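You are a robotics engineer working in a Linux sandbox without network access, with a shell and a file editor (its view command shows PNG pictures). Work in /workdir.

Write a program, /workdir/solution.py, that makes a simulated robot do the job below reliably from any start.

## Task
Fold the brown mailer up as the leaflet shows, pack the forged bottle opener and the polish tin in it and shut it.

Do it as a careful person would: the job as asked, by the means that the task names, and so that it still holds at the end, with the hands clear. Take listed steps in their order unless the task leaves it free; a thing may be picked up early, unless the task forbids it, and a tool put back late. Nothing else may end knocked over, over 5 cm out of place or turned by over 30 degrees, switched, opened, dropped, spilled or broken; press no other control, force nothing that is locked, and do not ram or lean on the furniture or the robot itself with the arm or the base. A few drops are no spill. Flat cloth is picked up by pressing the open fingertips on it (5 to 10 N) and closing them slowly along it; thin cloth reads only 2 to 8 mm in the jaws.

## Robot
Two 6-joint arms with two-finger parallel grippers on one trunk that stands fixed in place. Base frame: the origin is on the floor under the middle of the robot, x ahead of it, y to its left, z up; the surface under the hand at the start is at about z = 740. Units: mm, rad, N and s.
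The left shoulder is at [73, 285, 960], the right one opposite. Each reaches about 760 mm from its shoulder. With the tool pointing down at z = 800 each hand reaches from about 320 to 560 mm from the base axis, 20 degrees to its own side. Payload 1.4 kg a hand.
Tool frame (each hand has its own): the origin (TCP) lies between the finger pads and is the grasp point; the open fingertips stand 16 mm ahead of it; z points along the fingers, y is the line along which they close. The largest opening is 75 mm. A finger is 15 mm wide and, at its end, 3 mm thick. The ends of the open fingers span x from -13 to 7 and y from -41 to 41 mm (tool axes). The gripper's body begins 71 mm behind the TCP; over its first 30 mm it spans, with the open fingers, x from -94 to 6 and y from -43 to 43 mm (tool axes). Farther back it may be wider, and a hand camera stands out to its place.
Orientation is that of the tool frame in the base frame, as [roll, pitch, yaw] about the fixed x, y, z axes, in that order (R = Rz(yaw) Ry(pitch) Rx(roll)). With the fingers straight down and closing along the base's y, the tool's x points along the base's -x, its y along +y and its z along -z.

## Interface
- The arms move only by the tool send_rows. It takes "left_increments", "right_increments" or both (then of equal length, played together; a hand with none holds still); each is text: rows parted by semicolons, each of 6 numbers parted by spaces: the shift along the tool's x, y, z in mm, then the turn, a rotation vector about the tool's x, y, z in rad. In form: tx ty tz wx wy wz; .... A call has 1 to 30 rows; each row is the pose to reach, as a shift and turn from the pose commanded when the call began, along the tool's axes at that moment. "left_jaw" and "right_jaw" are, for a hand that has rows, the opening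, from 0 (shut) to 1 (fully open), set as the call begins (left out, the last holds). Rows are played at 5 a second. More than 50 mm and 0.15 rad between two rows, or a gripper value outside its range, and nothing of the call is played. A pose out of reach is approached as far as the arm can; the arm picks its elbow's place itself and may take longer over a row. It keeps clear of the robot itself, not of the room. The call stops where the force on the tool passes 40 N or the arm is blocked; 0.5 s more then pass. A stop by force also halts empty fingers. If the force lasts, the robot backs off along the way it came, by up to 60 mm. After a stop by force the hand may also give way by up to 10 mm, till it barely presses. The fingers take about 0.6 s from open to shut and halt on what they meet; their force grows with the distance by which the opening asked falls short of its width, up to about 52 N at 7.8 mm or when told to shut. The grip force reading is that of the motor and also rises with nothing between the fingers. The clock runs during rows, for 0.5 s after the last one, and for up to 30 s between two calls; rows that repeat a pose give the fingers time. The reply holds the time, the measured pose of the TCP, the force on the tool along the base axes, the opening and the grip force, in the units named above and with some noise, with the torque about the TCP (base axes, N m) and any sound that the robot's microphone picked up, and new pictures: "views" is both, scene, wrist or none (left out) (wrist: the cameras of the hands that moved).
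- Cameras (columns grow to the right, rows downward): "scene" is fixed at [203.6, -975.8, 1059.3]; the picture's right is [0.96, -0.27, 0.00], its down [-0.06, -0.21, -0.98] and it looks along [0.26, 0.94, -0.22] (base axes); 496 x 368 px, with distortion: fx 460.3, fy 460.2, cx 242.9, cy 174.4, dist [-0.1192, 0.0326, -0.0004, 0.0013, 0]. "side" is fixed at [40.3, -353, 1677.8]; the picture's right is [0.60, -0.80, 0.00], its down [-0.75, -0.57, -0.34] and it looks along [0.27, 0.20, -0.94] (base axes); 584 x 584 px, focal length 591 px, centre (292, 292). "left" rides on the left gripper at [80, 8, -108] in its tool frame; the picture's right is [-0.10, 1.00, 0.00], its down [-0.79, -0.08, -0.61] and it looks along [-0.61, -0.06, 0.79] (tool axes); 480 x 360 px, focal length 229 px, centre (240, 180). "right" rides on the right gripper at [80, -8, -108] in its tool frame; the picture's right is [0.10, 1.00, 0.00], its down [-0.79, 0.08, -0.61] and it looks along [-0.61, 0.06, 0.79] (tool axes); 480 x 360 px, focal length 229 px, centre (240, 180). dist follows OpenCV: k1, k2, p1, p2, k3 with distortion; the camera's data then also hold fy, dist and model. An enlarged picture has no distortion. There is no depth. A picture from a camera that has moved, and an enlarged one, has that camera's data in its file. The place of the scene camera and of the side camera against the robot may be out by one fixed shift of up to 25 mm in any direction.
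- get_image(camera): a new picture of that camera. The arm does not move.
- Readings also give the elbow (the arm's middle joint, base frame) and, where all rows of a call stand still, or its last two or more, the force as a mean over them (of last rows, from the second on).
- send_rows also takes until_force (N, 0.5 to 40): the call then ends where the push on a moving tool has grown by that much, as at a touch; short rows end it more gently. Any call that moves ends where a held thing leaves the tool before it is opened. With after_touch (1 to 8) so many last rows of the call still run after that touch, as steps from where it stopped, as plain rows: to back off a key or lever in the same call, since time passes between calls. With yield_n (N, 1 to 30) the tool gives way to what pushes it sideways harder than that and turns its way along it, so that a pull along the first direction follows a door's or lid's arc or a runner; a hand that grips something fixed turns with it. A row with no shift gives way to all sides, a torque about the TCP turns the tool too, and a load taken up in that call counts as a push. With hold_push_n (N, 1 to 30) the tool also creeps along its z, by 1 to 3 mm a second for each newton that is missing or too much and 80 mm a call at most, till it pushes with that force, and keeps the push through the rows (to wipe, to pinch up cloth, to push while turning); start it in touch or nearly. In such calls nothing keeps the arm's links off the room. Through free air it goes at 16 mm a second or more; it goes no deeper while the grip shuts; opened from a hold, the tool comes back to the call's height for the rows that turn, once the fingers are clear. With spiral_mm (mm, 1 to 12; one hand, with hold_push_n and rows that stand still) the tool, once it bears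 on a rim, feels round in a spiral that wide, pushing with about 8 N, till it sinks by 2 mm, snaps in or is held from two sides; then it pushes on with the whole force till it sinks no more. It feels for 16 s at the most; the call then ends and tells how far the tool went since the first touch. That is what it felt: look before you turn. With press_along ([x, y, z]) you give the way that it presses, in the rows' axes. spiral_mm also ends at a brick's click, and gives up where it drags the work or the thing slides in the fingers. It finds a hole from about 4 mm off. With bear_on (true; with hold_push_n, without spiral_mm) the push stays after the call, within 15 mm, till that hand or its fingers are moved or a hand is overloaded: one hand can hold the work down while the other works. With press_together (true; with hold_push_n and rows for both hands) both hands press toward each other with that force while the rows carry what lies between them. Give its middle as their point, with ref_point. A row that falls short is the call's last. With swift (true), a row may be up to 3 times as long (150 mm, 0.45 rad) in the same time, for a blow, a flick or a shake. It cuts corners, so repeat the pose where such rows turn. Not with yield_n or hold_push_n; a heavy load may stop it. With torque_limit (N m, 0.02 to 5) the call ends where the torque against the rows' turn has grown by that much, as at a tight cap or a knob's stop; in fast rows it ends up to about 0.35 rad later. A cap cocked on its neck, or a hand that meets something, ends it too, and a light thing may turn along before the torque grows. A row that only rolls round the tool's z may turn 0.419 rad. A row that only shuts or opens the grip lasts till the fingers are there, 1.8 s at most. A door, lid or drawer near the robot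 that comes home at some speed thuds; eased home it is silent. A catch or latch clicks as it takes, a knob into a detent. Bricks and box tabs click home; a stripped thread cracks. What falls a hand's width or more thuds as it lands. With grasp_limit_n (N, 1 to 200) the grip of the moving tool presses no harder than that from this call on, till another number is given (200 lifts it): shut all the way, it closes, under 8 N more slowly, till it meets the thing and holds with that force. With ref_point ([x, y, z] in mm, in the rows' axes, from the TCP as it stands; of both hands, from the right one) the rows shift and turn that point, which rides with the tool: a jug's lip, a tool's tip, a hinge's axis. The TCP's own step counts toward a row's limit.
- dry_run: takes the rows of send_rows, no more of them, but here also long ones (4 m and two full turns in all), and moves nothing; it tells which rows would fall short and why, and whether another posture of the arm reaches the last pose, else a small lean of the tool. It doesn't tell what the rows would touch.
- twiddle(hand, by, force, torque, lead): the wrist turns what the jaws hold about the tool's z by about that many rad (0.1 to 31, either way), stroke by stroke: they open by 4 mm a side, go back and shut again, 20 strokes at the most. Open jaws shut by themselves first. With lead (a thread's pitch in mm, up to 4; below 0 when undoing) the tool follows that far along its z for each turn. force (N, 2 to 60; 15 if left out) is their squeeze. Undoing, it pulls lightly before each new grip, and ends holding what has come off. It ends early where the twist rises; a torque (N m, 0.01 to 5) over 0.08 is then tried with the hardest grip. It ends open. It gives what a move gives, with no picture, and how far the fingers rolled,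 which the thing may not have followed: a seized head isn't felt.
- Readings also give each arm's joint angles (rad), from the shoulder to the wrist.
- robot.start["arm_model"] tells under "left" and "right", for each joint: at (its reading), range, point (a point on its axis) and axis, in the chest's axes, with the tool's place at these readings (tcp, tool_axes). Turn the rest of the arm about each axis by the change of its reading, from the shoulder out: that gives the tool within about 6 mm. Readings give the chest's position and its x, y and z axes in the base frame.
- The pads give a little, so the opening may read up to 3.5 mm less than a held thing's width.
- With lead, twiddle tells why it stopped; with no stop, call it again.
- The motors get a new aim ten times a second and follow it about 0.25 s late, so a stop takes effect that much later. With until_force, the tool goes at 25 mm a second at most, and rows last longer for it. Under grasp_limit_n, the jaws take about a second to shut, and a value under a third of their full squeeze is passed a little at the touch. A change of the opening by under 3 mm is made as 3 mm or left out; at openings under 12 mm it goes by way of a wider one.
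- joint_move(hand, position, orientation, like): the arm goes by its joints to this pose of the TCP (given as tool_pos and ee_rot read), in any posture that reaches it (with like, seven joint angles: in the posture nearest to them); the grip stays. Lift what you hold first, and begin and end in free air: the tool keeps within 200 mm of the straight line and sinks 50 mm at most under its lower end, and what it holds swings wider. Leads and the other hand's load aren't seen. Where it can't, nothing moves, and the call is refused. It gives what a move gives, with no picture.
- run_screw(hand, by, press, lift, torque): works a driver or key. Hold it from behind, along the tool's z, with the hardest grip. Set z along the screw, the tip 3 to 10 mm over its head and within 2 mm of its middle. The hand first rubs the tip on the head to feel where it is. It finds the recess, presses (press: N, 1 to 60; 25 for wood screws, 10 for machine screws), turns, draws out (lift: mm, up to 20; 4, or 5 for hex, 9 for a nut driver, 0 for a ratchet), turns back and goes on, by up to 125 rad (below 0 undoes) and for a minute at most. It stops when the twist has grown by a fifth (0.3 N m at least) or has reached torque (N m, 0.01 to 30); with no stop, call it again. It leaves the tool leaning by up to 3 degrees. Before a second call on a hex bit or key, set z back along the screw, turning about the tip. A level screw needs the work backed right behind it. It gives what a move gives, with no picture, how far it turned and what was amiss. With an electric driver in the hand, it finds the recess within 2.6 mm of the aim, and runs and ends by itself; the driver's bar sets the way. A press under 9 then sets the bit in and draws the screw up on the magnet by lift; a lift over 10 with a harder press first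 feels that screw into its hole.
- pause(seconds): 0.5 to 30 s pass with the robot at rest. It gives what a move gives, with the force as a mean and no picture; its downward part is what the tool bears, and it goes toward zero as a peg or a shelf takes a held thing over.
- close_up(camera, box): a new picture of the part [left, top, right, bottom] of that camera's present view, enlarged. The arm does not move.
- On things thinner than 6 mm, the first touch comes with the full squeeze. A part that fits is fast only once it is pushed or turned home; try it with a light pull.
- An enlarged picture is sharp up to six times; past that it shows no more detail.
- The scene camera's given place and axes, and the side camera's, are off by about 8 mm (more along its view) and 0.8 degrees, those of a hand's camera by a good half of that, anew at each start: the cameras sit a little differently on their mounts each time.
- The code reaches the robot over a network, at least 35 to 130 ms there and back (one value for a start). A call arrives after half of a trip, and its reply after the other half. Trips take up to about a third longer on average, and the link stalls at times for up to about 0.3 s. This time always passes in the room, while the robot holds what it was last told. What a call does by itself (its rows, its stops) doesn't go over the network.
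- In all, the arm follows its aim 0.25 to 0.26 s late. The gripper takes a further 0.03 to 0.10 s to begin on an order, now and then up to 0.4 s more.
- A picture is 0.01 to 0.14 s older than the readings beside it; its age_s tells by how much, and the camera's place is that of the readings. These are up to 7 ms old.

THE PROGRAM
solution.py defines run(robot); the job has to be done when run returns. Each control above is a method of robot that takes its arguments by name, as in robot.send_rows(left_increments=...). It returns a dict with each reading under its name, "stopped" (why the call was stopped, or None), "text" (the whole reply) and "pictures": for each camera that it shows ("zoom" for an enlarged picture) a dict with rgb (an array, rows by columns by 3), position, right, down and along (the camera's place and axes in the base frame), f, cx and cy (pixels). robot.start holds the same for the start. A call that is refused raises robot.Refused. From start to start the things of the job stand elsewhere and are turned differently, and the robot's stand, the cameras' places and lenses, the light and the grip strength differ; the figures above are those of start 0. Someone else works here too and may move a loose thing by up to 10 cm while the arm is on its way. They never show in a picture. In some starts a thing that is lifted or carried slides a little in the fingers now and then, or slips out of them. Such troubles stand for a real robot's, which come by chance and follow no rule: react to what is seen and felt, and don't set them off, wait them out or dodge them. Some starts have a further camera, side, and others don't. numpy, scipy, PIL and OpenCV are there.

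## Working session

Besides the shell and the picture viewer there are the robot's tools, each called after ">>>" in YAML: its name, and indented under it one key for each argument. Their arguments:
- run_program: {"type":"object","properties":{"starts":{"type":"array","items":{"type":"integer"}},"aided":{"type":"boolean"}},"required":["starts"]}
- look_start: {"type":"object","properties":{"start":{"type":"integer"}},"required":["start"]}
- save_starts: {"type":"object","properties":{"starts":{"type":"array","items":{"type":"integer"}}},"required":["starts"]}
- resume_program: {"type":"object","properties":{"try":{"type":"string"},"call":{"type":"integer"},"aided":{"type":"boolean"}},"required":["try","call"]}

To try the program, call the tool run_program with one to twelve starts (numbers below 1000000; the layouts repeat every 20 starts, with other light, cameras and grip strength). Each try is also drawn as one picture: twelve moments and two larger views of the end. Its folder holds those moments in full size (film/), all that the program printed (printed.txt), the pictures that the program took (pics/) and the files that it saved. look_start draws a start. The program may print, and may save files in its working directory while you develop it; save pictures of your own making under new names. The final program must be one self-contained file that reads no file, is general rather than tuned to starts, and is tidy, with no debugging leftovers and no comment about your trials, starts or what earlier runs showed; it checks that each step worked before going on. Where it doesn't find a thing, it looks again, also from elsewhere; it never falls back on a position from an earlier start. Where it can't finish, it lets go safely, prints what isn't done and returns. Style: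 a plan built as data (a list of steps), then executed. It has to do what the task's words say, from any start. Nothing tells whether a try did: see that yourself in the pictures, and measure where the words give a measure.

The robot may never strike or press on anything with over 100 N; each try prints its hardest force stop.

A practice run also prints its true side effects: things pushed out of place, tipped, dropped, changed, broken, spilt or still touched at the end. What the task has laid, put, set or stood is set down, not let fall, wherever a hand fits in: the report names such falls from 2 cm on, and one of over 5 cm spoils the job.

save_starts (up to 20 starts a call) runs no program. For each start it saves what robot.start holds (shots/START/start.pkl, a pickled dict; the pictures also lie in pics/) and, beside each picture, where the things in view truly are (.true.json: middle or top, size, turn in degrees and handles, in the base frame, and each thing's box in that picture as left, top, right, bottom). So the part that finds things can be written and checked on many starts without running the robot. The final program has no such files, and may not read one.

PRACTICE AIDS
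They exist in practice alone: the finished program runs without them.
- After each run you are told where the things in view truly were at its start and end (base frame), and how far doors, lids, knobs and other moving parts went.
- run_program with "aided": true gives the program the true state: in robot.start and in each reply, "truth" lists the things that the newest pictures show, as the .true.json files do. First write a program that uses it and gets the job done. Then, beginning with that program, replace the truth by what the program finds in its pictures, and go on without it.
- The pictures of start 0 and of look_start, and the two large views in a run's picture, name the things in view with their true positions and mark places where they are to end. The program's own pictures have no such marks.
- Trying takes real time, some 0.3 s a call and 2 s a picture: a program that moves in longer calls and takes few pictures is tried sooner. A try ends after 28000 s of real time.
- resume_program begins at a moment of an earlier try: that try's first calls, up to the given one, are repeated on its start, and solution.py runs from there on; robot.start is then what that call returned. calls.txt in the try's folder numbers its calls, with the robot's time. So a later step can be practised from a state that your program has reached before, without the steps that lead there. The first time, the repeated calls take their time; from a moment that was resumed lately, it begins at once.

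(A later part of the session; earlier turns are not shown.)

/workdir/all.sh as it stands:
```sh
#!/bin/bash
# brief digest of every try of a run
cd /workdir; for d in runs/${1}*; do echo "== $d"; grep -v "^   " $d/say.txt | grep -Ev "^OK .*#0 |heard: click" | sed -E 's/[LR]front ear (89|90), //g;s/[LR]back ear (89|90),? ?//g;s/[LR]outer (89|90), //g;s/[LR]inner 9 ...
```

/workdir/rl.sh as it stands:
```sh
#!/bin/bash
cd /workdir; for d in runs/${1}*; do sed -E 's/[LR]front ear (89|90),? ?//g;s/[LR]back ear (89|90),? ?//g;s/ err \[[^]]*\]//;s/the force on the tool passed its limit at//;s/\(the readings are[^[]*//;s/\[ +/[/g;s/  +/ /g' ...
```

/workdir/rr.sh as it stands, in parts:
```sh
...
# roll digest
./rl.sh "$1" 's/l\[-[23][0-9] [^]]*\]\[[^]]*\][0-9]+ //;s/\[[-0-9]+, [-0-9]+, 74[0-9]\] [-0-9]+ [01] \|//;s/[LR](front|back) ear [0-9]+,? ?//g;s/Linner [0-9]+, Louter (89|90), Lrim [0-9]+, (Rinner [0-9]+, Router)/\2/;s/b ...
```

```bash
cd /workdir && ./all.sh 093_start7; ./all.sh 093_start6;  ./all.sh 093_start11; ./all.sh 093_start18
```

```text
== runs/093_start7
NOT park o #0 n=27
NOT park t #0 n=45
NOT roll_first_side #0 n=325 0.70 [373 -7 -89.] back 84/83 Louter 80/90 Lrim 78/76 Linner 113/103 Rinner 29/23
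OK roll_first_side #1 n=376 0.80 [371 -6 -90.] back 83/83 Louter 90/90 Lrim 61/75 Linner 58/104
 TROUBLE roll_second_side 399 stopped in row 3 (right hand): 44 N ['roll_second_side:1825', 'roll:1748', 'raise_outer_wall:1742', 'move:997']
NOT roll_second_side #0 n=410 0.70 [372 -4 -89.] Router 51/52 Rrim 28/28 Rinner 25/24
OK roll_second_side #1 n=451 0.80 [372 -5 -89.]
NOT pack o #0 n=478 0.78 [373 -4 -89.] /93 Rinner 96/87
 tray opener 0 2152 1.0
NOT pack t #0 n=499 0.79 [372 -4 -89.] /93 Rinner 96/87
 tray tin 2088 1428 1.0
DONE
real 1663 s [378, -10, 741] -90 0 | back 91, front 89, Lwing 89, lid 91, Rinner 87, Rwing 93
== runs/093_start6
 TROUBLE lift_side_flap l 20 the right hand does not reach [437 69 843.] ['lift_side_flap:1522', 'press:1081']
NOT lift_side_flap l #0 n=25 0.90 [505 128 80.] Lrim -0/0 Linner -0/0
 TROUBLE lift_side_flap l 25 the right hand does not reach [437 70 843.] ['lift_side_flap:1522', 'press:1081']
NOT lift_side_flap l #1 n=30 0.89 [505 128 80.] Lrim -0/0 Linner -0/0
NOT lift_side_flap l #2 n=35 0.90 [505 128 80.] Lrim -0/0 Linner -0/0
FAILED could not lift the left side flap
real 82 s [508, 122, 741] 79 0 | 
== runs/093_start11
NOT park o #0 n=26
NOT park t #0 n=48
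 TROUBLE lift_side_flap l 59 the right hand does not reach [335 31 843.] ['lift_side_flap:1522', 'press:1081']
NOT lift_side_flap l #0 n=64 0.88 [408 84 75.] Lrim 5/0 Linner -8/0
 TROUBLE lift_side_flap l 64 the right hand does not reach [336 31 843.] ['lift_side_flap:1522', 'press:1081']
NOT lift_side_flap l #1 n=69 0.89 [407 84 75.] Lrim 9/0 Linner -10/0
NOT lift_side_flap l #2 n=74 0.88 [407 84 75.] Lrim 9/0 Linner -9/0
FAILED could not lift the left side flap
real 137 s [401, 85, 741] 75 0 | 
== runs/093_start18
 TROUBLE park o 15 right : row 3 (row 3: the arm would meet the robot's body; ['park:1389', 'pick_up:1355']
NOT park o #0 n=21 opener [ 201 -228 -86.] true [204.0, -232.0, 750.0] -86.0 0
NOT park o #1 n=38
 TROUBLE crease_rim r 109 right : row 3 (row 3: the arm would meet the robot's body; ['crease_rim:1543', 'move:997']
NOT crease_rim r #0 n=118 0.88 [ 310 107 -107.] Rrim 1/1 Rinner 30/25
 TROUBLE crease_rim r 125 right : row 4 (row 4: the arm would meet the robot's body; ['crease_rim:1543', 'move:997']
NOT crease_rim r #1 n=134 0.85 [ 310 108 -107.] Rrim -1/1 Rinner 27/25
NOT crease_rim r #2 n=150 0.85 [ 310 108 -107.] Rrim -2/1 Rinner 33/25
FAILED could not crease the right rim
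real 370 s [315, 109, 742] -107 0 | Linner 15, Lrim 31, Rinner 25
```

```bash
cd /workdir && cat src/c_wtrack.py; ls runs/093_start7 runs/093_start7/film
```

```text
# ---------------------------------------------------------------- following the mailer

HINGES = list(PANELS)
MAP_U, MAP_V = np.meshgrid(np.arange(-215.0, 216), np.arange(-115.0, 271), indexing='ij')
PANEL_MAP = np.max([inside(panel[3], MAP_U, MAP_V) * (k + 1) for k, panel in enumerate(PANELS.values())], axis=0) - 1
EDGES = np.array([(k, *point, CARD / 2, *normal, 0) for k, panel in enumerate(PANELS.values())
                  for point, normal in zip(*edge_samples(panel[3], 6))])
EDGE_PANEL = EDGES[:, 0].astype(int)


def stacked_frames(angles):
    return np.array(list(panel_frames(angles).values()))


def carried(frames, points):
    return np.einsum('nij,nj->ni', frames[:, :3, :3], points) + frames[:, :3, 3]


def first_hit(frames, eye, points):
    """How far along the ray from the eye to each point the nearest card lies: 1 at the point, inf for none."""
    eyes = np.einsum('kji,kj->ki', frames[:, :3, :3], eye - frames[:, :3, 3])[:, None]
    rays = (points - eye) @ frames[:, :3, :3]
    t = (CARD / 2 - eyes[..., 2]) / (rays[..., 2] + 1e-9)
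    u, v = (np.clip(eyes[..., i] + t * rays[..., i] - grid[0, 0] + 0.5, 0, grid.shape[i] - 1).astype(int)
            for i, grid in enumerate((MAP_U, MAP_V)))
    return np.where((PANEL_MAP[u, v] == np.arange(len(frames))[:, None]) & (t > 0), t, np.inf).min(0)


class Contours:
    """The edges that a camera should see of the mailer: against the room (outer) or against other card."""

    def __init__(self, view, camera, frames):
        own, eye = frames[EDGE_PANEL], camera[:3, 3]
        points, normals, faces = carried(own, EDGES[:, 1:4]), np.einsum('nij,nj->ni', own[:, :3, :3], EDGES[:, 4:]), own[:, :3, 2]
        along, far = np.cross(faces, normals), np.linalg.norm(points - eye, axis=1)
        out = np.cross(along, points - eye)
        out *= (np.sign((out * normals).sum(1)) / (np.linalg.norm(out, axis=1) + 1e-9))[:, None]
        lift = CARD / 2 * np.sign((out * faces).sum(1))[:, None]
        edge = points + lift * faces
        probe = edge + out * (far / 110)[:, None]
        beyond = (first_hit(frames, eye, probe) - 1) * (np.abs(((probe - eye) * faces).sum(1)) + 1e-9)
        before = (first_hit(frames, eye, points - normals) - 1) * far
        xy, depth = view.project(camera, edge)
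        across = view.project(camera, edge + along)[0] - xy
        length = np.linalg.norm(across, axis=1) + 1e-9
        across = across[:, ::-1] * (1, -1) / length[:, None]
        across *= np.sign(((view.project(camera, edge + out)[0] - xy) * across).sum(1))[:, None]
        keep = (beyond > 7) & (before > -2) & (depth > 30) & np.isfinite(sample(view.brown, xy[None]))[0]
        self.view, self.panel, self.flat = view, EDGE_PANEL[keep], (EDGES[:, 1:4] + lift * UP)[keep]
        self.points, self.xy, self.across = edge[keep], xy[keep], across[keep]
        self.outer, self.weight = np.isinf(beyond[keep]), np.minimum(1.5 * length[keep], 1)

    def contrast(self, offsets):
        """How much each edge shows, 1 being plainly, when it is shifted outward by these numbers of pixels."""
        if not len(self.xy):
            return np.zeros((0, len(offsets)))

        def sides(image, apart):
            return (sample(image, self.xy[:, None] + (offsets + s)[None, :, None] * self.across[:, None]) for s in (-apart, apart))

        (red_in, red_out), (light_in, light_out) = sides(self.view.red, 1.25), sides(self.view.light, 1.25)
        level = np.nan_to_num(light_in + light_out, nan=400).mean(1, keepdims=True) / 2
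        change = np.hypot((red_in - red_out) / 0.06, (light_in - light_out) / 0.18) / level
        browner = np.subtract(*sides(self.view.brown, 3)) / 0.05
        return np.nan_to_num(change * np.where(self.outer[:, None], np.clip(browner, -0.3, 1), 1))

    def score(self):
        return self.weight @ (np.clip(self.contrast(np.array([-1.0, 0, 1])).max(1), -0.5, 1) - 0.5)

    def match(self, reach):
        """For each edge, how far out it shows best, and whether it shows at all."""
        offsets = np.arange(-reach - 1.5, reach + 1.51, 0.5)
        contrast = self.contrast(offsets)
        best = 3 + (np.minimum(contrast, 1 + 0.2 * contrast) * (1 - 0.3 * np.abs(offsets) / reach))[:, 3:-3].argmax(1)
        near = np.take_along_axis(contrast, best[:, None] + np.arange(-3, 4), 1)
        weights = np.maximum(near - 0.6 * near[:, 3:4], 0)
        found = (near[:, 3] > 0.55) & (near[:, 3] >= near[:, ::6].max(1))
        return offsets[best] + weights @ np.arange(-1.5, 1.6, 0.5) / (weights.sum(1) + 1e-9), found


class Sighting:
    """The mailer's place and fold angles, fitted to some views from a first guess."""

    def __init__(self, views, cameras, box, angles, locked):
        self.views, self.cameras, self.box, self.angles = views, cameras, box, dict(angles)
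        self.expected, self.locked = dict(angles), locked | {'floor', 'left rim', 'right rim'}
        self.tipped = angles['floor'] > 0
        self.share, self.shown = 0.0, {}

    def contours(self, angles=None):
        frames = stacked_frames(angles or self.angles)
        return [Contours(view, inv(self.box) @ camera, frames) for view, camera in zip(self.views, self.cameras)]

    def search_place(self, far, turn):
        """Tries places within that far and turn of the guess."""
        step = far / 12
        x, y = (a.ravel() for a in np.meshgrid(*[np.linspace(-far, far, 25)] * 2))
        shifts, yaws = np.c_[x, y, 0 * x][:, None], np.linspace(-turn, turn, 13)
        scores = np.zeros((len(yaws), len(x))) - 0.01 * np.hypot(x, y) - 0.03 * np.abs(yaws)[:, None]
        for c, camera in zip(self.contours(), self.cameras):
            points, across = c.points[c.outer][::2], 0.5 * max(step, 4) * c.across[c.outer][::2]
            for i, yaw in enumerate(yaws if len(points) else ()):
                xy = np.clip(c.view.project(inv(self.box) @ camera, points @ rz(yaw).T + shifts)[0], -99, 9999)
                drop = np.nan_to_num(sample(c.view.brown, xy - across) - sample(c.view.brown, xy + across))
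                scores[i] += np.clip(drop / 0.08, -1, 1).sum(1)
        i, k = np.unravel_index(scores.argmax(), scores.shape)
        self.box = self.box @ pose(rz(yaws[i]), shifts[k, 0])

    def search_hinge(self, name):
        """Tries a hinge through its range. A rim turns as its inner wall does, a tipped floor as the back wall."""
        tied = 'floor' if name == 'back' and self.tipped else name.replace('inner', 'rim')

        def turned(deg):
            return {**self.angles, tied: self.angles[tied] + deg - self.angles[name], name: deg}

        def score(deg):
            return sum(c.score() for c in self.contours(turned(deg))) - 0.03 * abs(deg - self.expected[name])

        most = 136 if name.endswith(('ear', 'wing', 'tuck')) else 101
        tried = np.arange(-44.0 if 'front ear' in name else -4.0, most, 4 if tied == name else 2)
        self.angles = turned(max([self.angles[name], *tried], key=score))

    def refine(self, loose=(), reaches=(5, 4, 3, 2, 2)):
        """Gauss-Newton steps on the place, the angles and small corrections of the cameras."""
        play = [0.01 if name in self.locked else 15 if name in loose else 2 for name in HINGES]
        spread = np.r_[50, 50, 50, play, [1.5, 1.5, 1.5, 1, 1, 1] * len(self.views)]
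        n, x, cameras = 3 + len(HINGES), np.zeros(len(spread)), self.cameras
        box, first = self.box, np.array([self.angles[name] for name in HINGES])

        def state(x):
            return (box @ nudge([x[0], x[1], 0, 0, 0, x[2]]), dict(zip(HINGES, first + x[3:n])),
                    [camera @ nudge(y) for camera, y in zip(cameras, x[n:].reshape(-1, 6))])

        def shifts(x, contours):
            box, angles, cameras = state(x)
            frames = box @ stacked_frames(angles)
            return np.concatenate([((c.view.project(camera, carried(frames[c.panel], c.flat))[0] - c.xy) * c.across).sum(1)
                                   for c, camera in zip(contours, cameras)])

        for reach in reaches:
            contours = self.contours()
            offset, found = (np.concatenate(a) for a in zip(*(c.match(reach) for c in contours)))
            outer, weight = (np.concatenate([getattr(c, key) for c in contours]) for key in ('outer', 'weight'))
            J = np.array([shifts(x + 0.1 * e, contours) / 0.1 for e in np.eye(len(x))]).T
            step = np.zeros(len(x))
            for _ in range(5):
                trust = found * weight * np.where(outer, 1, 0.5) / (1 + ((offset - J @ step) / (reach / 3)) ** 2)
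                step = np.linalg.solve(J.T * trust @ J + np.diag(spread ** -2.0), J.T @ (trust * offset) - x / spread ** 2)
            x += step
            self.box, self.angles, self.cameras = state(x)
        self.cameras = cameras
        good, panel = found & (np.abs(offset - J @ step) < 1.2), np.concatenate([c.panel for c in contours])
        self.share = (weight * good)[outer].sum() / (weight[outer].sum() + 10)
        self.shown = {name: ((weight * good)[panel == k].sum(), weight[panel == k].sum()) for k, name in enumerate(PANELS)}

    def doubtful(self):
        """The hinges whose panels should show in the views but do not."""
        return [name for name in HINGES if name not in self.locked and self.shown[name][0] < 0.5 * self.shown[name][1] - 2]

    def fit(self, loose, far):
        if far:
            self.search_place(120, 30)
        self.search_place(24, 9)
        loose = [name for name in HINGES if name not in self.locked and (name in loose or name == 'back' and self.tipped)]
        for _ in range(2):
            self.refine(loose, (6, 4, 3))
            loose += [name for name in self.doubtful() if name not in loose and self.share > 0.5]
            for name in sorted(loose, key=HINGES.index):
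                self.search_hinge(name)
        self.refine(loose)
        return self


runs/093_start7:
calls.txt
cp
film
film.png
log.pkl
looks.pkl
pics
printed.txt
say.txt
solution.py

runs/093_start7/film:
00_0s.png
01_37s.png
02_84s.png
03_125s.png
04_179s.png
05_280s.png
06_393s.png
07_611s.png
08_716s.png
09_838s.png
10_1035s.png
11_1176s.png
```

```bash
cd /workdir && cat src/d_rig.py; cat dev/h.py
```

```text
# ---------------------------------------------------------------- the robot

class Arm:
    """One arm: what it reads, what it was told, and how the true arm differs from its readings."""

    SAG = np.array([0, 0.03, 0.13, 0.4, 0.6, 0.6])
    STIFFNESS = np.array([240, 280, 240, 20, 15, 13.0])
    # Expected sizes: camera mount (6), joint offsets in degrees (6), further sag in degrees per N m (6), foot (6).
    SPREAD = np.array([5, 5, 5, 1.5, 1.5, 1.5, 1, 1, 1, 4, 2, 2, 0.01, 0.03, 0.05, 0.12, 0.3, 0.5, 12, 12, 8, 3, 3, 0.1])

    def __init__(self, hand):
        self.hand = hand
        self.errors, self.calibrated = np.zeros(24), False
        self.q = self.read = self.told = self.aim = self.width = self.force = None
        self.load, self.rests, self.trim = NO_PUSH, 0, np.zeros(3)

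    def let_be(self):
        """After a stop, the command is about what the arm reads."""
        self.told, self.aim, self.load, self.rests = self.read, self.q, NO_PUSH, 0

    def hang_free(self):
        """In free air the arm is where it was told but for friction, which keeps the record of its command true."""
        self.rests, self.trim = min(self.rests + 1, 12), np.zeros(3)
        self.told = between(self.told, self.read, 1 / self.rests)
        self.aim = ik(self.hand, self.told, self.q)[0]

    def update(self, reply):
        h = self.hand
        self.read = pose(Rotation.from_euler('xyz', reply[h + '_ee_rot']).as_matrix(), reply[h + '_tool_pos'])
        self.q = np.delete(reply[h + '_joint angles'], 2)
        self.width = reply[h + '_width']
        self.force = np.array(reply.get(h + '_mean force', reply[h + '_contact_force']))

    def bend(self, torques, errors):
        return np.radians(errors[6:12] + (self.SAG + errors[12:18]) * torques)

    def foot(self, errors):
        at = shift(60, 300 * SIDE[self.hand], 920)
        return at @ nudge(errors[18:]) @ inv(at)

    def tool(self, q=None, errors=None, torques=None):
        """True pose of the tool at these readings."""
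        q = self.q if q is None else q
        errors = self.errors if errors is None else errors
        torques = gravity_torques(self.hand, q) if torques is None else torques
        return self.foot(errors) @ fk(self.hand, q + self.bend(torques, errors))

    def camera(self, q=None, errors=None, torques=None):
        errors = self.errors if errors is None else errors
        return self.tool(q, errors, torques) @ camera_mount(self.hand) @ nudge(errors[:6])

    def joints_for(self, T, near=None):
        """The readings at which the tool truly is at T, or None."""
        near = self.q if near is None else near
        true, short = ik(self.hand, inv(self.foot(self.errors)) @ T, near, limited=False)
        q = true - self.bend(gravity_torques(self.hand, true), self.errors)
        return q if short < 0.3 and joint_room(q) > 0.015 else None

    def levers(self, q):
        """Joint torques in N m for each newton at the fingertips."""
        frames, axes, points = chain(self.hand, q)
        return np.cross(axes, apply(frames[-1] @ TOOL_ZERO, (0, 0, TIP)) - points) / 1000

    def straining(self, q, load):
        """The command under which the soft arm stays at q while its fingertips push with this force."""
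        return q + (1 / self.STIFFNESS + np.radians(self.SAG)) * (self.levers(q) @ load)

    def strain(self):
        return self.STIFFNESS * (ik(self.hand, self.told, self.q)[0] - self.q)

    def push(self):
        """The force with which the fingertips push, from how far the joints trail their command."""
        weights = np.array([0.2, 0.2, 0.2, 1, 1, 1])
        return np.linalg.lstsq(self.levers(self.q) * weights[:, None], self.strain() * weights, rcond=None)[0]

    def fingertip(self):
        torques = gravity_torques(self.hand, self.q) - self.levers(self.q) @ self.push()
        return apply(self.tool(torques=torques), (0, 0, TIP))

    def lag(self):
        """How far the fingertips are from their goal."""
        return apply(self.tool(self.aim), (0, 0, TIP)) - self.fingertip()


class Rig:
    """Moves the two arms by true poses and takes pictures."""

    def __init__(self, robot):
        self.robot = robot
        self.arms = {hand: Arm(hand) for hand in HANDS}
        self.clicks = 0
        self.take(robot.start)
        for arm in self.arms.values():
            arm.let_be()

    def take(self, reply):
        self.reply = reply
        self.clicks += reply['text'].count('click')
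        for arm in self.arms.values():
            arm.update(reply)
        return reply

    def views(self):
        """The hand cameras' pictures of the last reply."""
        pictures = self.reply.get('pictures') or {}
        return [View(self.arms[h], pictures[h]) for h in HANDS if h in pictures]

    def wait(self, seconds):
        self.take(self.robot.pause(seconds=seconds))

    def still_jaws(self, *hands):
        """Waits till these hands' fingers have come to rest."""
        for _ in range(6):
            before = [self.arms[hand].width for hand in hands]
            self.wait(0.5)
            if np.allclose(before, [self.arms[hand].width for hand in hands], atol=0.6):
                return

    def line(self, hand, goals, step=25.0, turn=6.0):
        """Rows that take the tool on straight lines through these goals: true poses, or poses with a push."""
        arm = self.arms[hand]
        q, load = arm.aim, arm.load
        rows, last = [], arm.tool(q)
        for goal in goals:
            T, push = goal if isinstance(goal, tuple) else (goal, NO_PUSH)
            T = shift(*arm.trim) @ T
            move = inv(last) @ T
            change = np.linalg.norm(push - load)
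            far, angle = np.linalg.norm(move[:3, 3]), np.degrees(np.linalg.norm(logr(move[:3, :3])))
            n = max(1, int(0.99 + max(far / step, angle / turn, change / 5, (angle + change) / 8, (far + 5 * change) / 46)))
            for s in np.arange(1, n + 1) / n:
                q = arm.joints_for(between(last, T, s), q)
                if q is None:
                    raise Failed(f'the {hand} hand does not reach {T[:3, 3].round()}')
                rows.append((q, load + (push - load) * s))
            last, load = T, push
        return rows

    def swing(self, hand, goals):
        """Rows that take the arm through these postures."""
        rows, last = [], self.arms[hand].aim
        for q in goals:
            fine = [fk(hand, last + (q - last) * s) for s in np.linspace(0, 1, 9)]
            moves = [inv(a) @ b for a, b in zip(fine, fine[1:])]
            n = int(8 * max(max(np.linalg.norm(m[:3, 3]) / 36, np.linalg.norm(logr(m[:3, :3])) / 0.12) for m in moves)) + 1
            rows += [(last + (q - last) * (i + 1) / n, np.zeros(3)) for i in range(n)]
            last = q
        return rows

    def play(self, rows, jaws=None, rest=1, look=False, **options):
        """Plays rows for one hand or both."""
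        n = max(map(len, rows.values())) + rest
        rows = {h: r + r[-1:] * (n - len(r)) for h, r in rows.items()}
        slips = 0
        while n > 0:
            call, loaded = dict(options), {h: (a.aim, a.load) for h, a in self.arms.items() if a.load.any()}
            for hand in rows:
                arm, part = self.arms[hand], rows[hand][:30]
                poses = [fk(hand, arm.straining(*row)) for row in part]
                call[hand + '_increments'] = '; '.join(
                    '%.3f %.3f %.3f %.5f %.5f %.5f' % (*T[:3, 3], *logr(T[:3, :3])) for T in inv(arm.told) @ poses)
                if jaws and hand in jaws:
                    call[hand + '_jaw'] = min(1.0, jaws[hand] / 75)
                arm.told, (arm.aim, arm.load) = poses[-1], part[-1]
            if look and n <= 30:
                call['views'] = 'wrist'
            reply = self.take(self.robot.send_rows(**call))
            trouble = reply['stopped'] or re.search('.*out of reach.*', reply['text'])
            if not trouble:
                rows, n = {h: r[30:] for h, r in rows.items()}, n - 30
                continue
            for hand, arm in self.arms.items():
                if hand in rows or reply['stopped']:
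                    arm.let_be()
            slips += 1
            if 'left the tool' not in str(trouble) or slips > 2:
                raise Failed(reply['stopped'] or trouble[0])
            # Card that springs off the fingers ends the call and unloads both arms: load them again and go on.
            done = int(re.search(r'row (\d+)', trouble)[1]) - 1
            rows = {h: r[done:] for h, r in {**{h: [row] * n for h, row in loaded.items()}, **rows}.items()}
            rows = {h: [(r[0][0], r[0][1] * s) for s in (0.25, 0.5, 0.75)] + r for h, r in rows.items()}
            n += 3 - done

    def move(self, goals, jaws=None, step=25.0, turn=6.0, **options):
        self.play({h: self.line(h, g, step, turn) for h, g in goals.items()}, jaws, **options)

    def fly(self, goals, jaws=None, **options):
        """Moves by the joints, through free air."""
        postures = {h: self.arms[h].joints_for(T) for h, T in goals.items()}
        for hand, q in postures.items():
            if q is None:
                raise Failed(f'the {hand} hand does not reach {goals[hand][:3, 3].round()}')
        self.play({h: self.swing(h, [q]) for h, q in postures.items()}, jaws, **options)
        for hand in goals:
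            self.arms[hand].hang_free()

    def bear(self, goals, *newtons, axes=UP):
        """Presses down at these poses, harder and harder, and feels where the fingertips have come to bear."""
        for force in newtons:
            self.move({h: [(T, -force * UP)] for h, T in goals.items()}, step=6, rest=2)
            self.feel(*goals, axes=axes)

    def feel(self, *hands, axes=UP):
        """Till the next flight, goals shift to where the fingertips are, along these axes."""
        for hand in hands:
            self.arms[hand].trim = self.arms[hand].trim - self.arms[hand].lag() * axes


class Calibration:
    """Finds each arm's errors from its camera's views of the flat blank."""

    def __init__(self, arms):
        self.arms = arms
        self.places = []
        self.sightings = []

    def add(self, view, camera, weight):
        self.sightings.append((view.hand, view.q, gravity_torques(view.hand, view.q), len(self.places) - 1,
                               inv(camera), weight))

    def misfits(self, hand, errors, places):
        arm, blanks = self.arms[hand], [inv(on_table(*p)) for p in places]
        return [weight @ twist(seen @ blanks[k] @ arm.camera(q, errors, torques))
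                for h, q, torques, k, seen, weight in self.sightings if h == hand]

    def solve(self):
        """Gauss-Newton steps on both arms' errors and the blank's places; views that fit badly count less."""
        for _ in range(4):
            x = np.r_[self.arms['left'].errors, self.arms['right'].errors, np.ravel(self.places)]
            spread = np.r_[Arm.SPREAD, Arm.SPREAD, np.full(len(x) - 48, 1e3)]
            A, b = [np.diag(1 / spread)], [np.r_[-x[:48] / spread[:48], np.zeros(len(x) - 48)]]
            for i, hand in enumerate(HANDS):
                def misfit(y):
                    return np.ravel(self.misfits(hand, y[24 * i:24 * i + 24], y[48:].reshape(-1, 3)))
                r = misfit(x)
                J = np.zeros((len(r), len(x)))
                for k in [*range(24 * i, 24 * i + 24), *range(48, len(x))]:
                    J[:, k] = (misfit(x + 0.01 * np.eye(len(x))[k]) - r) / 0.01
                size = np.linalg.norm(r.reshape(-1, 6), axis=1)
                trust = np.repeat(1 / np.sqrt(1 + (size / max(6, 2 * np.median(np.r_[size, 0]))) ** 2), 6)
                A.append(J * trust[:, None])
                b.append(-r * trust)
            x += np.linalg.lstsq(np.vstack(A), np.concatenate(b), rcond=None)[0]
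            self.arms['left'].errors, self.arms['right'].errors = x[:24], x[24:48]
            self.places = list(x[48:].reshape(-1, 3))


import pickle, os, time
np.set_printoptions(suppress=True,precision=1,linewidth=170)
def say(*a):
    with open('say.txt','a') as f: print(*a,file=f)
class Spy:
    def __init__(s,robot): s._r=robot; s.start=robot.start; s.Refused=robot.Refused; s.log=[('start',{},robot.start,'')]; s.n=0; s.tag=''; s.truth={}; s.looks=[]
    def __getattr__(s,name):
        f=getattr(s._r,name)
        def g(**k):
            s.n+=1
            r=f(**k); s.log.append((name,k,r,s.tag))
            if r.get('pictures'): s.truth.update(truths(r))
            if r.get('stopped') or 'out of reach' in r['text']: say('  !!',s.n,(r.get('stopped') or '')[:90],[x for x in r['text'].split('\n') if 'reach' in x])
            for x in r['text'].split('\n'):
                if 'heard' in x: say('  ~~',s.n,x)
            return r
        return g
    def save(s): pickle.dump(s.log,open('log.pkl','wb')); pickle.dump(s.looks,open('looks.pkl','wb'))
def plain(k):
    k=k.replace('brown mailer ','').replace('wall top','rim').replace(' wall','').replace('lid wing','wing').replace(' flap','')
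    return {'brown mailer':'box','polish tin':'tin','forged bottle opener':'opener'}.get(k,k)
def truths(r):
    T={plain(t['name']):t for t in r.get('truth') or []}; m=T.get('box')
    def pitch(k):
        a=rz(-m['yaw'])@T[k]['axis']*(1 if 'left' in k else -1); return np.degrees(np.arctan2(a[2],a[1]))
    if m and m['tilt']<2:
        for h in HANDS:
            if 'front' not in T and h+' front ear' in T: T['front']={'now':-pitch(h+' front ear')}
            if 'back' not in T and h+' back ear' in T: T['back']={'now':pitch(h+' back ear')}
        for h in HANDS:
            if 'lid' not in T and h+' wing' in T and 'back' in T: T['lid']={'now':wrap(pitch(h+' wing')-T['back']['now'])}
    return T
def truth_line(T):
    m=T.get('box')
    return (str([int(c) for c in m['centre']])+' %g %g | '%(m['yaw'],m['tilt']) if m else '')+', '.join('%s %.0f'%(k.replace('left ','L').replace('right ','R'),t['now']) for k,t in sorted(T.items()) if 'now' in t and abs(t['now'])>1.5)
PIV={'front':(0,-56.4),'back':(0,56.4),'left outer':(-98.2,0),'right outer':(98.2,0)}
def truth_place(T):
    m=T.get('box')
    if not m: return None
    P=[((0,0),m['centre'][:2])]+[(p,T[k]['pivot'][:2]) for k,p in PIV.items() if 'pivot' in T.get(k,'')]
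    return least_squares(lambda x:np.r_[np.ravel([apply(on_table(*x),(*p,0))[:2]-q for p,q in P]),x[2]-m['yaw']],[*m['centre'][:2],m['yaw']]).x
def zoom(spy,cams,cam,pt,size):
    p=cams[cam]; d=np.array(pt,float)-p['position']; z=d@p['along']
    x=p['f']*(d@p['right'])/z+p['cx'];y=p['f']*(d@p['down'])/z+p['cy'];w=p['f']*size/z/2
    H,W=p['rgb'].shape[:2]
    return spy.close_up(camera=cam,box=[int(max(0,x-w)),int(max(0,y-w*H/W)),int(min(W,x+w)),int(min(H,y+w*H/W))])
class Dev(Job):
    notes=False; side='left'; mock=False; label=''; off=None; stop=None; most=999; seen=None
    def note(s,tag,pt=(0,30,50),size=480,cam='scene'):
        if s.mock or not s.notes or (s.notes is not True and not any(n in s.label for n in s.notes)): return
        spy=s.rig.robot; spy.tag=s.label+' '+tag; r=zoom(spy,s.cams,cam,apply(s.box,pt),size)
        say('  ',tag,*['%s%s%s%.0f'%(h[0],s.felt('left',h)[0].round().astype(int),(-s.box[:3,:3].T@s.arms[h].force).round().astype(int),s.arms[h].width) for h in HANDS if s.felt('left',h)[0][2]<190],truth_line(truths(r)))
    def look(s,loose=()):
        if s.mock: return s.stand_by(*HANDS)
        spy=s.rig.robot; spy.tag=s.label+' look'; spy.truth={}; s.seen=None
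        spy.looks.append((len(spy.log),s.box,dict(s.angles),set(s.locked),loose,{h:a.errors for h,a in s.arms.items()}))
        s.seen=Job.look(s,loose); return s.seen
    def begin(s,step):
        s.most-=1
        if s.most<0 or s.stop and s.stop in step.name: raise KeyboardInterrupt
        s.label=step.action.__name__+''.join(' '+str(x)[0] for x in step.args); s.rig.robot.tag=s.label; s.seen=None; s.t0=time.time()
    def trouble(s,step,e):
        import traceback; say('  TROUBLE',s.label,s.rig.robot.n,str(e)[:110],[f'{f.name}:{f.lineno}' for f in traceback.extract_tb(e.__traceback__)][1:-2]); s.note('failed')
    def end(s,step):
        if s.mock: return
        spy=s.rig.robot; T=spy.truth; p=truth_place(T); out=[]
        if s.seen:
            if p is not None and s.off is None: s.off=s.box@inv(on_table(*p)); out+=['off',place_of(s.box)-p]
            out+=['%.2f'%s.seen.share,place_of(s.box).round()]
            if p is not None: out+=['err',place_of(s.box)-place_of(s.off@on_table(*p))]
            out+=['%s %.0f/%.0f'%(k.replace('left ','L').replace('right ','R'),s.angles[k],T[k]['now'] if k in T else np.nan) for k in HINGES if (k in (step.hinges or ()) and k not in s.locked) or (k in T and abs(T[k]['now']-s.angles[k])>6)]
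        for k in step.args:
            if k in s.things and k in T: out+=[k,place_of(s.things[k]).round(),'true',T[k]['centre'],T[k]['yaw'],T[k]['tilt']]
        say('OK ' if step.done(s) else 'NOT',s.label,'#%d'%s.attempt,'n=%d'%spy.n,'t=%d'%s.rig.reply['t'],*out)
        d={k:v for k,v in vars(s).items() if k not in('rig','arms','calibration','mock','notes','seen','stop','most')}
        os.makedirs('cp',exist_ok=True); pickle.dump((spy.n,{h:vars(a) for h,a in s.arms.items()},d,s.calibration.places,s.calibration.sightings),open('cp/%d.pkl'%spy.n,'wb'))
    def load(s,run,n):
        import glob
        n,arms,d,s.calibration.places,s.calibration.sightings=pickle.load(open(glob.glob('/workdir/runs/%s*/cp/%d.pkl'%(run,n))[-1],'rb')); spy=s.rig.robot
        vars(s).update(d); spy.n+=n
        for h,a in s.arms.items():
            for k in ('errors','told','aim','load','calibrated'): setattr(a,k,arms[h][k])
    def pick(s,names):
        import glob
        def off(x):
            run,n=x.split(':')[:2]; a=pickle.load(open(glob.glob('/workdir/runs/%s/cp/%s.pkl'%(run,n))[-1],'rb'))[1]
            return sum(np.abs(a[h]['q']-s.arms[h].q).sum() for h in HANDS)
        x=min(names,key=off); run,n,*step=x.split(':'); s.load(run,int(n)); say('resumed',x,'%.4f'%off(x))
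        if step: s.at=next(i for i,p in enumerate(build_plan()) if step[0].replace('_',' ') in p.name)
def begin(robot):
    spy=Spy(robot)
    if 'left_joint angles' not in spy.start: spy.start=spy.pause(seconds=.5)
    job=Dev(spy); job.mock=hasattr(type(robot),'is_mock')
    job.cams={k:{**v,'rgb':v['rgb'][...,0]*0} for k,v in (robot.start.get('pictures') or {}).items() if k in('scene','side')}
    if job.mock: robot.job=job
    return job
def run(robot):
    job=begin(robot); t0=time.time()
    try: main(job); say('DONE')
    except Failed as e: say('FAILED',e); job.let_go()
    except KeyboardInterrupt: say('STOPPED')
    finally: say('real %d s'%(time.time()-t0),truth_line(job.rig.robot.truth)); job.rig.robot.save()
```

View /workdir/runs/093_start7/film.png

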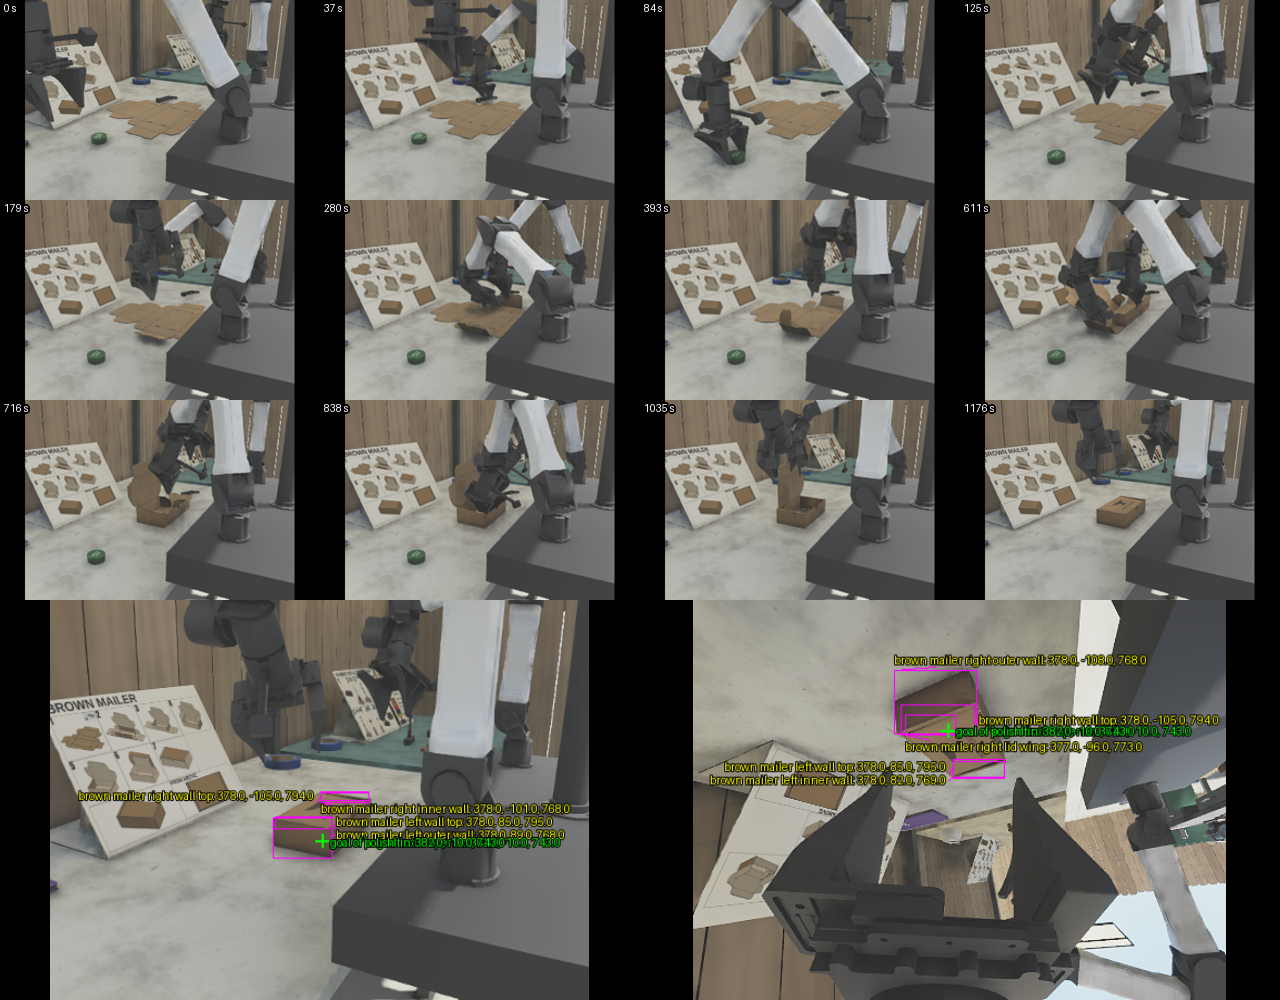

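```bash
cd /workdir && ./rl.sh 093_start7 | sed -n '/crease_front_ear r/,$p' | sed -E 's/[LR](front|back) ear [0-9]+,? ?//g' | cut -c1-190 | head -90
```

```text
OK crease_front_ear r #0 n=270 t=637 0.71 [376. -6. -90.] Lwing 8/0 Linner 28/19 /95 Rwing 9/0
 up r[91 31 34][-2 0 -6]2 [380, -13, 741] -89 0 | back 87, front 82, Rinner 23, Rrim 27
 held r[88 32 35][-2 1 -12]2 [380, -13, 741] -90 0 | back 89, front 82, Rinner 23, Rrim 27
 80 l[-82 -6 76][2 1 0]0 r[88 32 35][-3 0 -10]2 [380, -14, 741] -89 0 | back 89, front 83, Linner 21, Louter 87, Lrim 37, Rinner 23, Rrim 27
 open l[-95 -6 62][1 -2 -2]46 r[88 32 35][-2 0 -11]2 [380, -14, 741] -89 0 | back 89, front 83, Linner 31, Louter 73, Lrim 51, Rinner 23, Rrim 27
 upright l[-82 -6 58][3 -1 0]40 r[88 32 35][-3 1 -10]2 [380, -14, 741] -89 0 | back 89, front 83, Linner 28, Louter 90, Lrim 49, Rinner 23, Rrim 27
 over l[-77 -5 44][3 2 -2]40 r[88 32 35][-2 1 -11]2 [380, -14, 741] -89 0 | back 89, front 83, Linner 37, Louter 90, Lrim 79, Rinner 23, Rrim 27
 45 l[-80 -5 28][3 1 -4]35 r[88 32 35][-2 0 -10]2 [380, -14, 741] -89 0 | back 89, front 83, Linner 58, Louter 90, Lrim 82, Rinner 23, Rrim 27
 65 l[-82 -2 16][4 2 0]30 r[88 32 34][-2 3 -11]2 [380, -14, 741] -89 0 | back 89, front 84, Linner 65, Louter 89, Lrim 86, Rinner 23, Rrim 27
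 pinched l[-92 -3 15][0 -2 -4]8 r[90 32 34][-3 1 -11]2 [380, -15, 741] -89 0 | back 90, front 83, Linner 111, Louter 90, Lrim 69, Rinner 23, Rrim 27
 eased l[-93 -6 12][0 0 -1]12 r[89 32 35][-2 0 -10]2 [380, -14, 741] -89 0 | back 90, front 83, Linner 102, Louter 90, Lrim 77, Rinner 23, Rrim 27
 down l[-93 -5 11][0 1 -10]9 r[89 32 35][-2 0 -9]2 [380, -14, 741] -89 0 | back 90, front 83, Linner 102, Louter 90, Lrim 78, Rinner 23, Rrim 27
 45 l[-80 -11 25][4 1 0]36 r[89 32 35][-3 0 -9]2 [380, -14, 741] -89 0 | back 89, front 83, Linner 102, Louter 90, Lrim 78, Rinner 23, Rrim 27
 65 l[-82 -7 17][1 1 -1]33 r[89 32 35][-2 1 -10]2 [380, -14, 741] -89 0 | back 89, front 83, Linner 103, Louter 90, Lrim 76, Rinner 23, Rrim 27
 pinched l[-94 -6 14][-1 -1 0]8 r[89 32 35][-2 0 -10]2 [380, -14, 741] -89 0 | back 90, front 83, Linner 105, Louter 90, Lrim 76, Rinner 23, Rrim 27
 eased l[-93 -3 15][-1 1 -3]9 r[89 32 35][-2 0 -9]2 [380, -14, 741] -89 0 | back 90, front 83, Linner 105, Louter 90, Lrim 76, Rinner 23, Rrim 27
 down l[-92 -3 15][2 4 -14]9 r[89 32 35][-2 -1 -9]2 [380, -14, 741] -89 0 | back 90, front 83, Linner 104, Louter 90, Lrim 76, Rinner 23, Rrim 27
NOT roll_first_side #0 n=325 t=718 0.70 [373. -7. -89.] back 84/83 Louter 80/90 Lrim 78/76 Linner 113/103 Rinner 29/23
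 up r[90 31 34][0 -1 -5]2 [379, -11, 741] -90 0 | back 86, front 83, Linner 103, Lrim 76, Rinner 23, Rrim 27
 held r[87 32 35][-3 2 -11]2 [379, -11, 741] -90 0 | back 89, front 83, Linner 103, Lrim 76, Rinner 23, Rrim 27
 over l[-80 -9 40][4 1 -1]40 r[87 32 35][-2 1 -11]2 [379, -11, 741] -90 0 | back 89, front 83, Linner 103, Louter 90, Lrim 76, Rinner 23, Rrim 27
 45 l[-83 -9 25][4 1 -2]36 r[87 32 34][-3 2 -11]2 [379, -11, 741] -89 0 | back 89, front 83, Linner 103, Louter 90, Lrim 76, Rinner 23, Rrim 27
 65 l[-85 -7 14][1 0 -2]33 r[87 32 34][-2 1 -11]2 [379, -12, 741] -89 0 | back 89, front 83, Linner 103, Louter 90, Lrim 76, Rinner 23, Rrim 27
 pinched l[-96 -7 12][0 0 0]8 r[87 32 34][-3 1 -10]2 [379, -12, 742] -89 0 | back 89, front 83, Linner 106, Louter 90, Lrim 75, Rinner 23, Rrim 27
 eased l[-95 -6 13][-1 -1 -3]9 r[87 32 34][-3 1 -10]2 [379, -12, 741] -89 0 | back 89, front 83, Linner 105, Louter 90, Lrim 75, Rinner 23, Rrim 27
 down l[-95 -5 13][0 2 -12]9 r[87 32 35][-3 1 -10]2 [379, -12, 741] -89 0 | back 89, front 83, Linner 102, Louter 90, Lrim 78, Rinner 23, Rrim 27
 45 l[-82 -8 25][4 1 1]36 r[87 32 35][-3 0 -10]2 [379, -12, 741] -89 0 | back 89, front 83, Linner 102, Louter 90, Lrim 78, Rinner 23, Rrim 27
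 65 l[-84 -6 14][2 0 -3]33 r[87 32 35][-2 0 -11]2 [379, -12, 741] -89 0 | back 89, front 83, Linner 103, Louter 90, Lrim 76, Rinner 23, Rrim 27
 pinched l[-96 -6 13][-1 -1 0]8 r[88 33 35][-2 -2 -8]2 [378, -13, 741] -89 0 | back 89, front 83, Linner 106, Louter 90, Lrim 75, Rinner 23, Rrim 27
 eased l[-93 -4 15][0 1 -2]9 r[88 33 35][-2 -1 -8]2 [378, -13, 741] -89 0 | back 89, front 83, Linner 106, Louter 90, Lrim 75, Rinner 23, Rrim 27
 down l[-94 -4 14][1 3 -13]9 r[88 33 35][-2 -2 -8]2 [378, -13, 741] -89 0 | back 89, front 83, Linner 104, Louter 90, Lrim 76, Rinner 23, Rrim 27
OK roll_first_side #1 n=376 t=796 0.80 [371. -6. -90.] back 83/83 Louter 90/90 Lrim 61/75 Linner 58/104
 ~~ 380 heard: click, click
OK seat l #0 n=384 t=814 0.75 [371. -7. -90.] Rinner 29/23
 80 l[-21 -14 5][1 1 -26]0 r[81 -6 77][-2 2 -1]0 [377, -13, 741] -91 0 | back 86, front 88, Linner 92, Louter 89, Lrim 88, Rinner 26, Router 88, Rrim 33
 open l[-21 -13 5][2 1 -26]0 r[87 -3 74][-2 2 -10]46 [377, -13, 741] -91 0 | back 86, front 88, Linner 92, Louter 89, Lrim 88, Rinner 25, Router 86, Rrim 30
 upright l[-21 -12 5][2 1 -26]0 r[80 -5 66][-18 10 -27]40 [377, -13, 741] -91 0 | back 85, front 88, Linner 92, Louter 89, Lrim 88, Rinner 27, Router 92, Rrim 34
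 !! 399 stopped in row 3 (right hand): 44 N (the reading []
 TROUBLE roll_second_side 399 stopped in row 3 (right hand): 44 N ['roll_second_side:1825', 'roll:1748', 'raise_outer_wall:1742', 'move:997']
 failed l[-25 -14 5][3 2 -15]0 r[80 -5 66][-9 7 -17]40 [377, -12, 741] -90 0 | back 85, front 88, Linner 92, Louter 89, Lrim 88, Rinner 31, Router 91, Rrim 37
NOT roll_second_side #0 n=410 t=859 0.70 [372. -4. -89.] Router 51/52 Rrim 28/28 Rinner 25/24
 80 l[-26 -13 6][0 2 -26]0 r[82 -6 76][-1 2 -2]0 [377, -11, 741] -90 0 | back 87, front 88, Linner 92, Louter 89, Lrim 88, Rinner 24, Router 90, Rrim 30
 open l[-26 -13 6][1 0 -25]0 r[97 -6 63][0 0 -3]46 [377, -11, 741] -90 0 | back 87, front 88, Linner 92, Louter 89, Lrim 88, Rinner 36, Router 76, Rrim 43
 upright l[-26 -13 6][0 1 -26]0 r[83 -6 57][-4 1 -1]40 [377, -11, 741] -90 0 | back 86, front 88, Linner 92, Louter 89, Lrim 88, Rinner 36, Router 91, Rrim 46
 over l[-26 -13 6][1 2 -25]0 r[79 -6 42][-2 2 -3]40 [377, -11, 741] -90 0 | back 86, front 88, Linner 92, Louter 89, Lrim 88, Rinner 46, Router 91, Rrim 74
 45 l[-26 -13 6][1 1 -26]0 r[81 -6 27][-3 2 -4]35 [377, -11, 741] -90 0 | back 86, front 88, Linner 92, Louter 89, Lrim 88, Rinner 45, Router 91, Rrim 96
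 65 l[-26 -13 6][1 2 -26]0 r[83 -4 16][-2 2 -5]32 [377, -11, 741] -90 0 | back 86, front 88, Linner 92, Louter 89, Lrim 88, Rinner 54, Router 90, Rrim 98
 pinched l[-25 -13 7][1 1 -25]0 r[94 -4 15][-2 2 -6]8 [377, -10, 741] -90 0 | back 87, front 88, Linner 92, Louter 89, Lrim 88, Rinner 110, Router 90, Rrim 71
 eased l[-25 -13 7][1 1 -25]0 r[95 -8 11][0 2 -2]8 [377, -10, 741] -90 0 | back 87, front 88, Linner 92, Louter 89, Lrim 88, Rinner 109, Router 90, Rrim 71
 down l[-25 -13 7][1 1 -25]0 r[95 -8 11][0 0 -16]8 [377, -10, 741] -90 0 | back 87, front 88, Linner 92, Louter 89, Lrim 88, Rinner 109, Router 90, Rrim 71
 45 l[-26 -13 6][1 1 -26]0 r[81 -10 23][-3 0 2]36 [377, -10, 741] -90 0 | back 87, front 88, Linner 92, Louter 89, Lrim 88, Rinner 105, Router 90, Rrim 74
 65 l[-25 -13 7][2 2 -26]0 r[83 -7 14][-1 -2 -1]32 [377, -10, 741] -90 0 | back 87, front 88, Linner 92, Louter 89, Lrim 88, Rinner 101, Router 90, Rrim 78
 pinched l[-25 -13 7][2 1 -26]0 r[96 -8 12][-2 2 0]8 [377, -10, 741] -90 0 | back 87, front 88, Linner 92, Louter 89, Lrim 88, Rinner 101, Router 90, Rrim 79
 eased l[-25 -13 7][1 1 -25]0 r[96 -4 13][1 -1 -3]9 [377, -10, 741] -90 0 | back 87, front 88, Linner 92, Louter 89, Lrim 88, Rinner 101, Router 90, Rrim 79
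 ~~ 445 heard: click, click
 down l[-26 -12 7][1 1 -25]0 r[95 -3 13][-1 4 -14]9 [377, -10, 741] -90 0 | back 89, front 89, Linner 92, Louter 90, Lrim 87, Rinner 100, Router 90, Rrim 80
OK roll_second_side #1 n=451 t=913 0.80 [372. -5. -89.]
OK seat r #0 n=459 t=929 0.75 [372. -4. -89.] Rrim 84/93 Rinner 96/87
NOT pack o #0 n=478 t=961 0.78 [373. -4. -89.] Rrim 84/93 Rinner 96/87
 tray opener 0 2152 1.0
OK locate o #0 n=480 t=966
NOT pack t #0 n=499 t=1001 0.79 [372. -4. -89.] Rrim 84/93 Rinner 96/87
 tray tin 2088 1428 1.0
OK locate t #0 n=501 t=1006
OK crease_wing l #0 n=514 t=1040 0.80 [373. -4. -89.] lid -1/-1 tuck -2/nan Lwing 93/89 Rrim 84/93 Rinner 96/87
OK crease_wing r #0 n=527 t=1074 0.84 [372. -4. -89.] lid 1/1 tuck -5/nan Rwing 90/93 Rrim 84/92 Rinner 96/87
 90 r[27 56 172][0 1 -6]2 [378, -10, 743] -90 2 | back 89, front 90, Lrim 87, Lwing 89, lid -2, Rinner 87, Router 90, Rrim 92, Rwing 93, tuck 81
 landed l[-10 59 178][2 -1 -12]44 r[28 56 172][-1 1 -5]2 [378, -10, 742] -90 0 | back 89, front 90, Lrim 87, Lwing 89, lid -3, Rinner 87, Router 90, Rrim 92, Rwing 93, tuck 82
 120 l[-13 45 153][1 2 -5]44 [378, -10, 741] -90 0 | back 89, front 90, Linner 92, Louter 90, Lrim 87, Lwing 89, lid 4, Rrim 92, Rwing 93, tuck 115
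 0 124 [4. 1. 1.] l[-10 40 151][0 -2 -4]28 [378, -10, 741] -90 0 | back 90, front 90, Linner 92, Louter 90, Lrim 87, Lwing 89, lid 4, Rrim 92, Rwing 93, tuck 123
 !! 545 stopped in row 3 (left hand): the held thing left the tool; the commanded pose is now the []
 12 130 [-0. 1. -1.] l[-10 27 144][1 0 -7]25 [378, -10, 741] -90 0 | back 91, front 90, Linner 92, Louter 90, Lrim 87, Lwing 89, lid 11, Rrim 92, Rwing 93, tuck 130
 35 130 [-5. 2. -5.] l[-10 2 125][2 -1 -7]26 [378, -10, 741] -90 0 | back 92, front 90, Linner 92, Louter 90, Lrim 87, Lwing 89, lid 32, Rrim 92, Rwing 93, tuck 134
 55 130 [-1. 1. -0.] l[-11 -22 96][-2 -2 -1]25 [378, -10, 741] -90 0 | back 91, front 90, Linner 92, Louter 90, Lrim 87, Lwing 89, lid 57, Rrim 92, Rwing 93, tuck 134
 67 127 [-2. 1. -3.] l[-10 -28 81][1 1 -5]26 [378, -10, 741] -90 0 | back 91, front 90, Linner 92, Louter 90, Lrim 87, Lwing 89, lid 68, Rrim 92, Rwing 93, tuck 133
 74 116 [-6. 2. -7.] l[-10 -29 74][0 0 -3]30 [378, -10, 741] -90 0 | back 92, front 90, Linner 92, Louter 90, Lrim 87, Lwing 89, lid 73, Rrim 92, Rwing 93, tuck 128
 !! 556 stopped in row 8 (left hand): the held thing left the tool; the commanded pose is now the []
 35 140 [1. -1. 3.] l[-13 -2 117][1 2 0]21 [378, -10, 741] -90 0 | back 90, front 90, Linner 92, Louter 90, Lrim 87, Lwing 89, lid 41, Rrim 92, Rwing 93, tuck 144
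 55 140 [1. -1. 2.] l[-12 -21 94][-1 -1 -2]21 [378, -10, 741] -90 0 | back 91, front 90, Linner 92, Louter 90, Lrim 87, Lwing 89, lid 60, Rrim 92, Rwing 93, tuck 144
 67 137 [-0. 0. -1.] l[-11 -28 80][1 1 -5]21 [378, -10, 741] -90 0 | back 91, front 90, Linner 92, Louter 90, Lrim 87, Lwing 89, lid 70, Rrim 92, Rwing 93, tuck 142
 74 116 [-4. -1. -4.] l[-12 -31 71][1 1 -4]32 [379, -10, 741] -90 0 | back 91, front 90, Linner 92, Louter 90, Lrim 87, Lwing 89, lid 74, Rrim 92, Rwing 93, tuck 122
 !! 566 stopped in row 14 (left hand): the held thing left the tool; the commanded pose is now the []
 helped l[-14 -35 67][1 0 -1]31 r[35 -14 72][1 -3 -5]0 [379, -10, 741] -90 0 | back 92, front 89, Lrim 87, Lwing 89, lid 79, Rinner 87, Router 90, Rrim 92, Rwing 93, tuck 115
 opened l[-12 -33 69][4 3 -5]41 r[35 -14 72][1 -2 -5]0 [379, -10, 741] -90 0 | back 92, front 89, Lrim 87, Lwing 89, lid 79, Rinner 87, Router 90, Rrim 92, Rwing 93, tuck 115
 out l[-58 -67 110][-4 -1 3]41 r[35 -15 71][1 0 -3]0 [378, -10, 741] -90 0 | back 91, front 89, Lrim 87, lid 80, Rinner 87, Router 90, Rrim 92, Rwing 93, tuck 98
 home l[-58 -68 110][-2 -1 1]41 r[35 -16 56][0 -3 -16]0 [378, -10, 741] -90 0 | back 91, front 89, Lrim 87, lid 91, Rinner 87, Router 90, Rrim 92, Rwing 93, tuck 88
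OK shut #0 n=578 t=1175 0.86 [373. -3. -89.] lid 87/91 tuck 87/nan Rrim 84/92 Rinner 96/87
DONE
real 1663 s [378, -10, 741] -90 0 | back 91, front 89, Linner 92, Louter 90, Lrim 87, Lwing 89, lid 91, Rinner 87, Router 90, Rrim 92, Rwing 93
```

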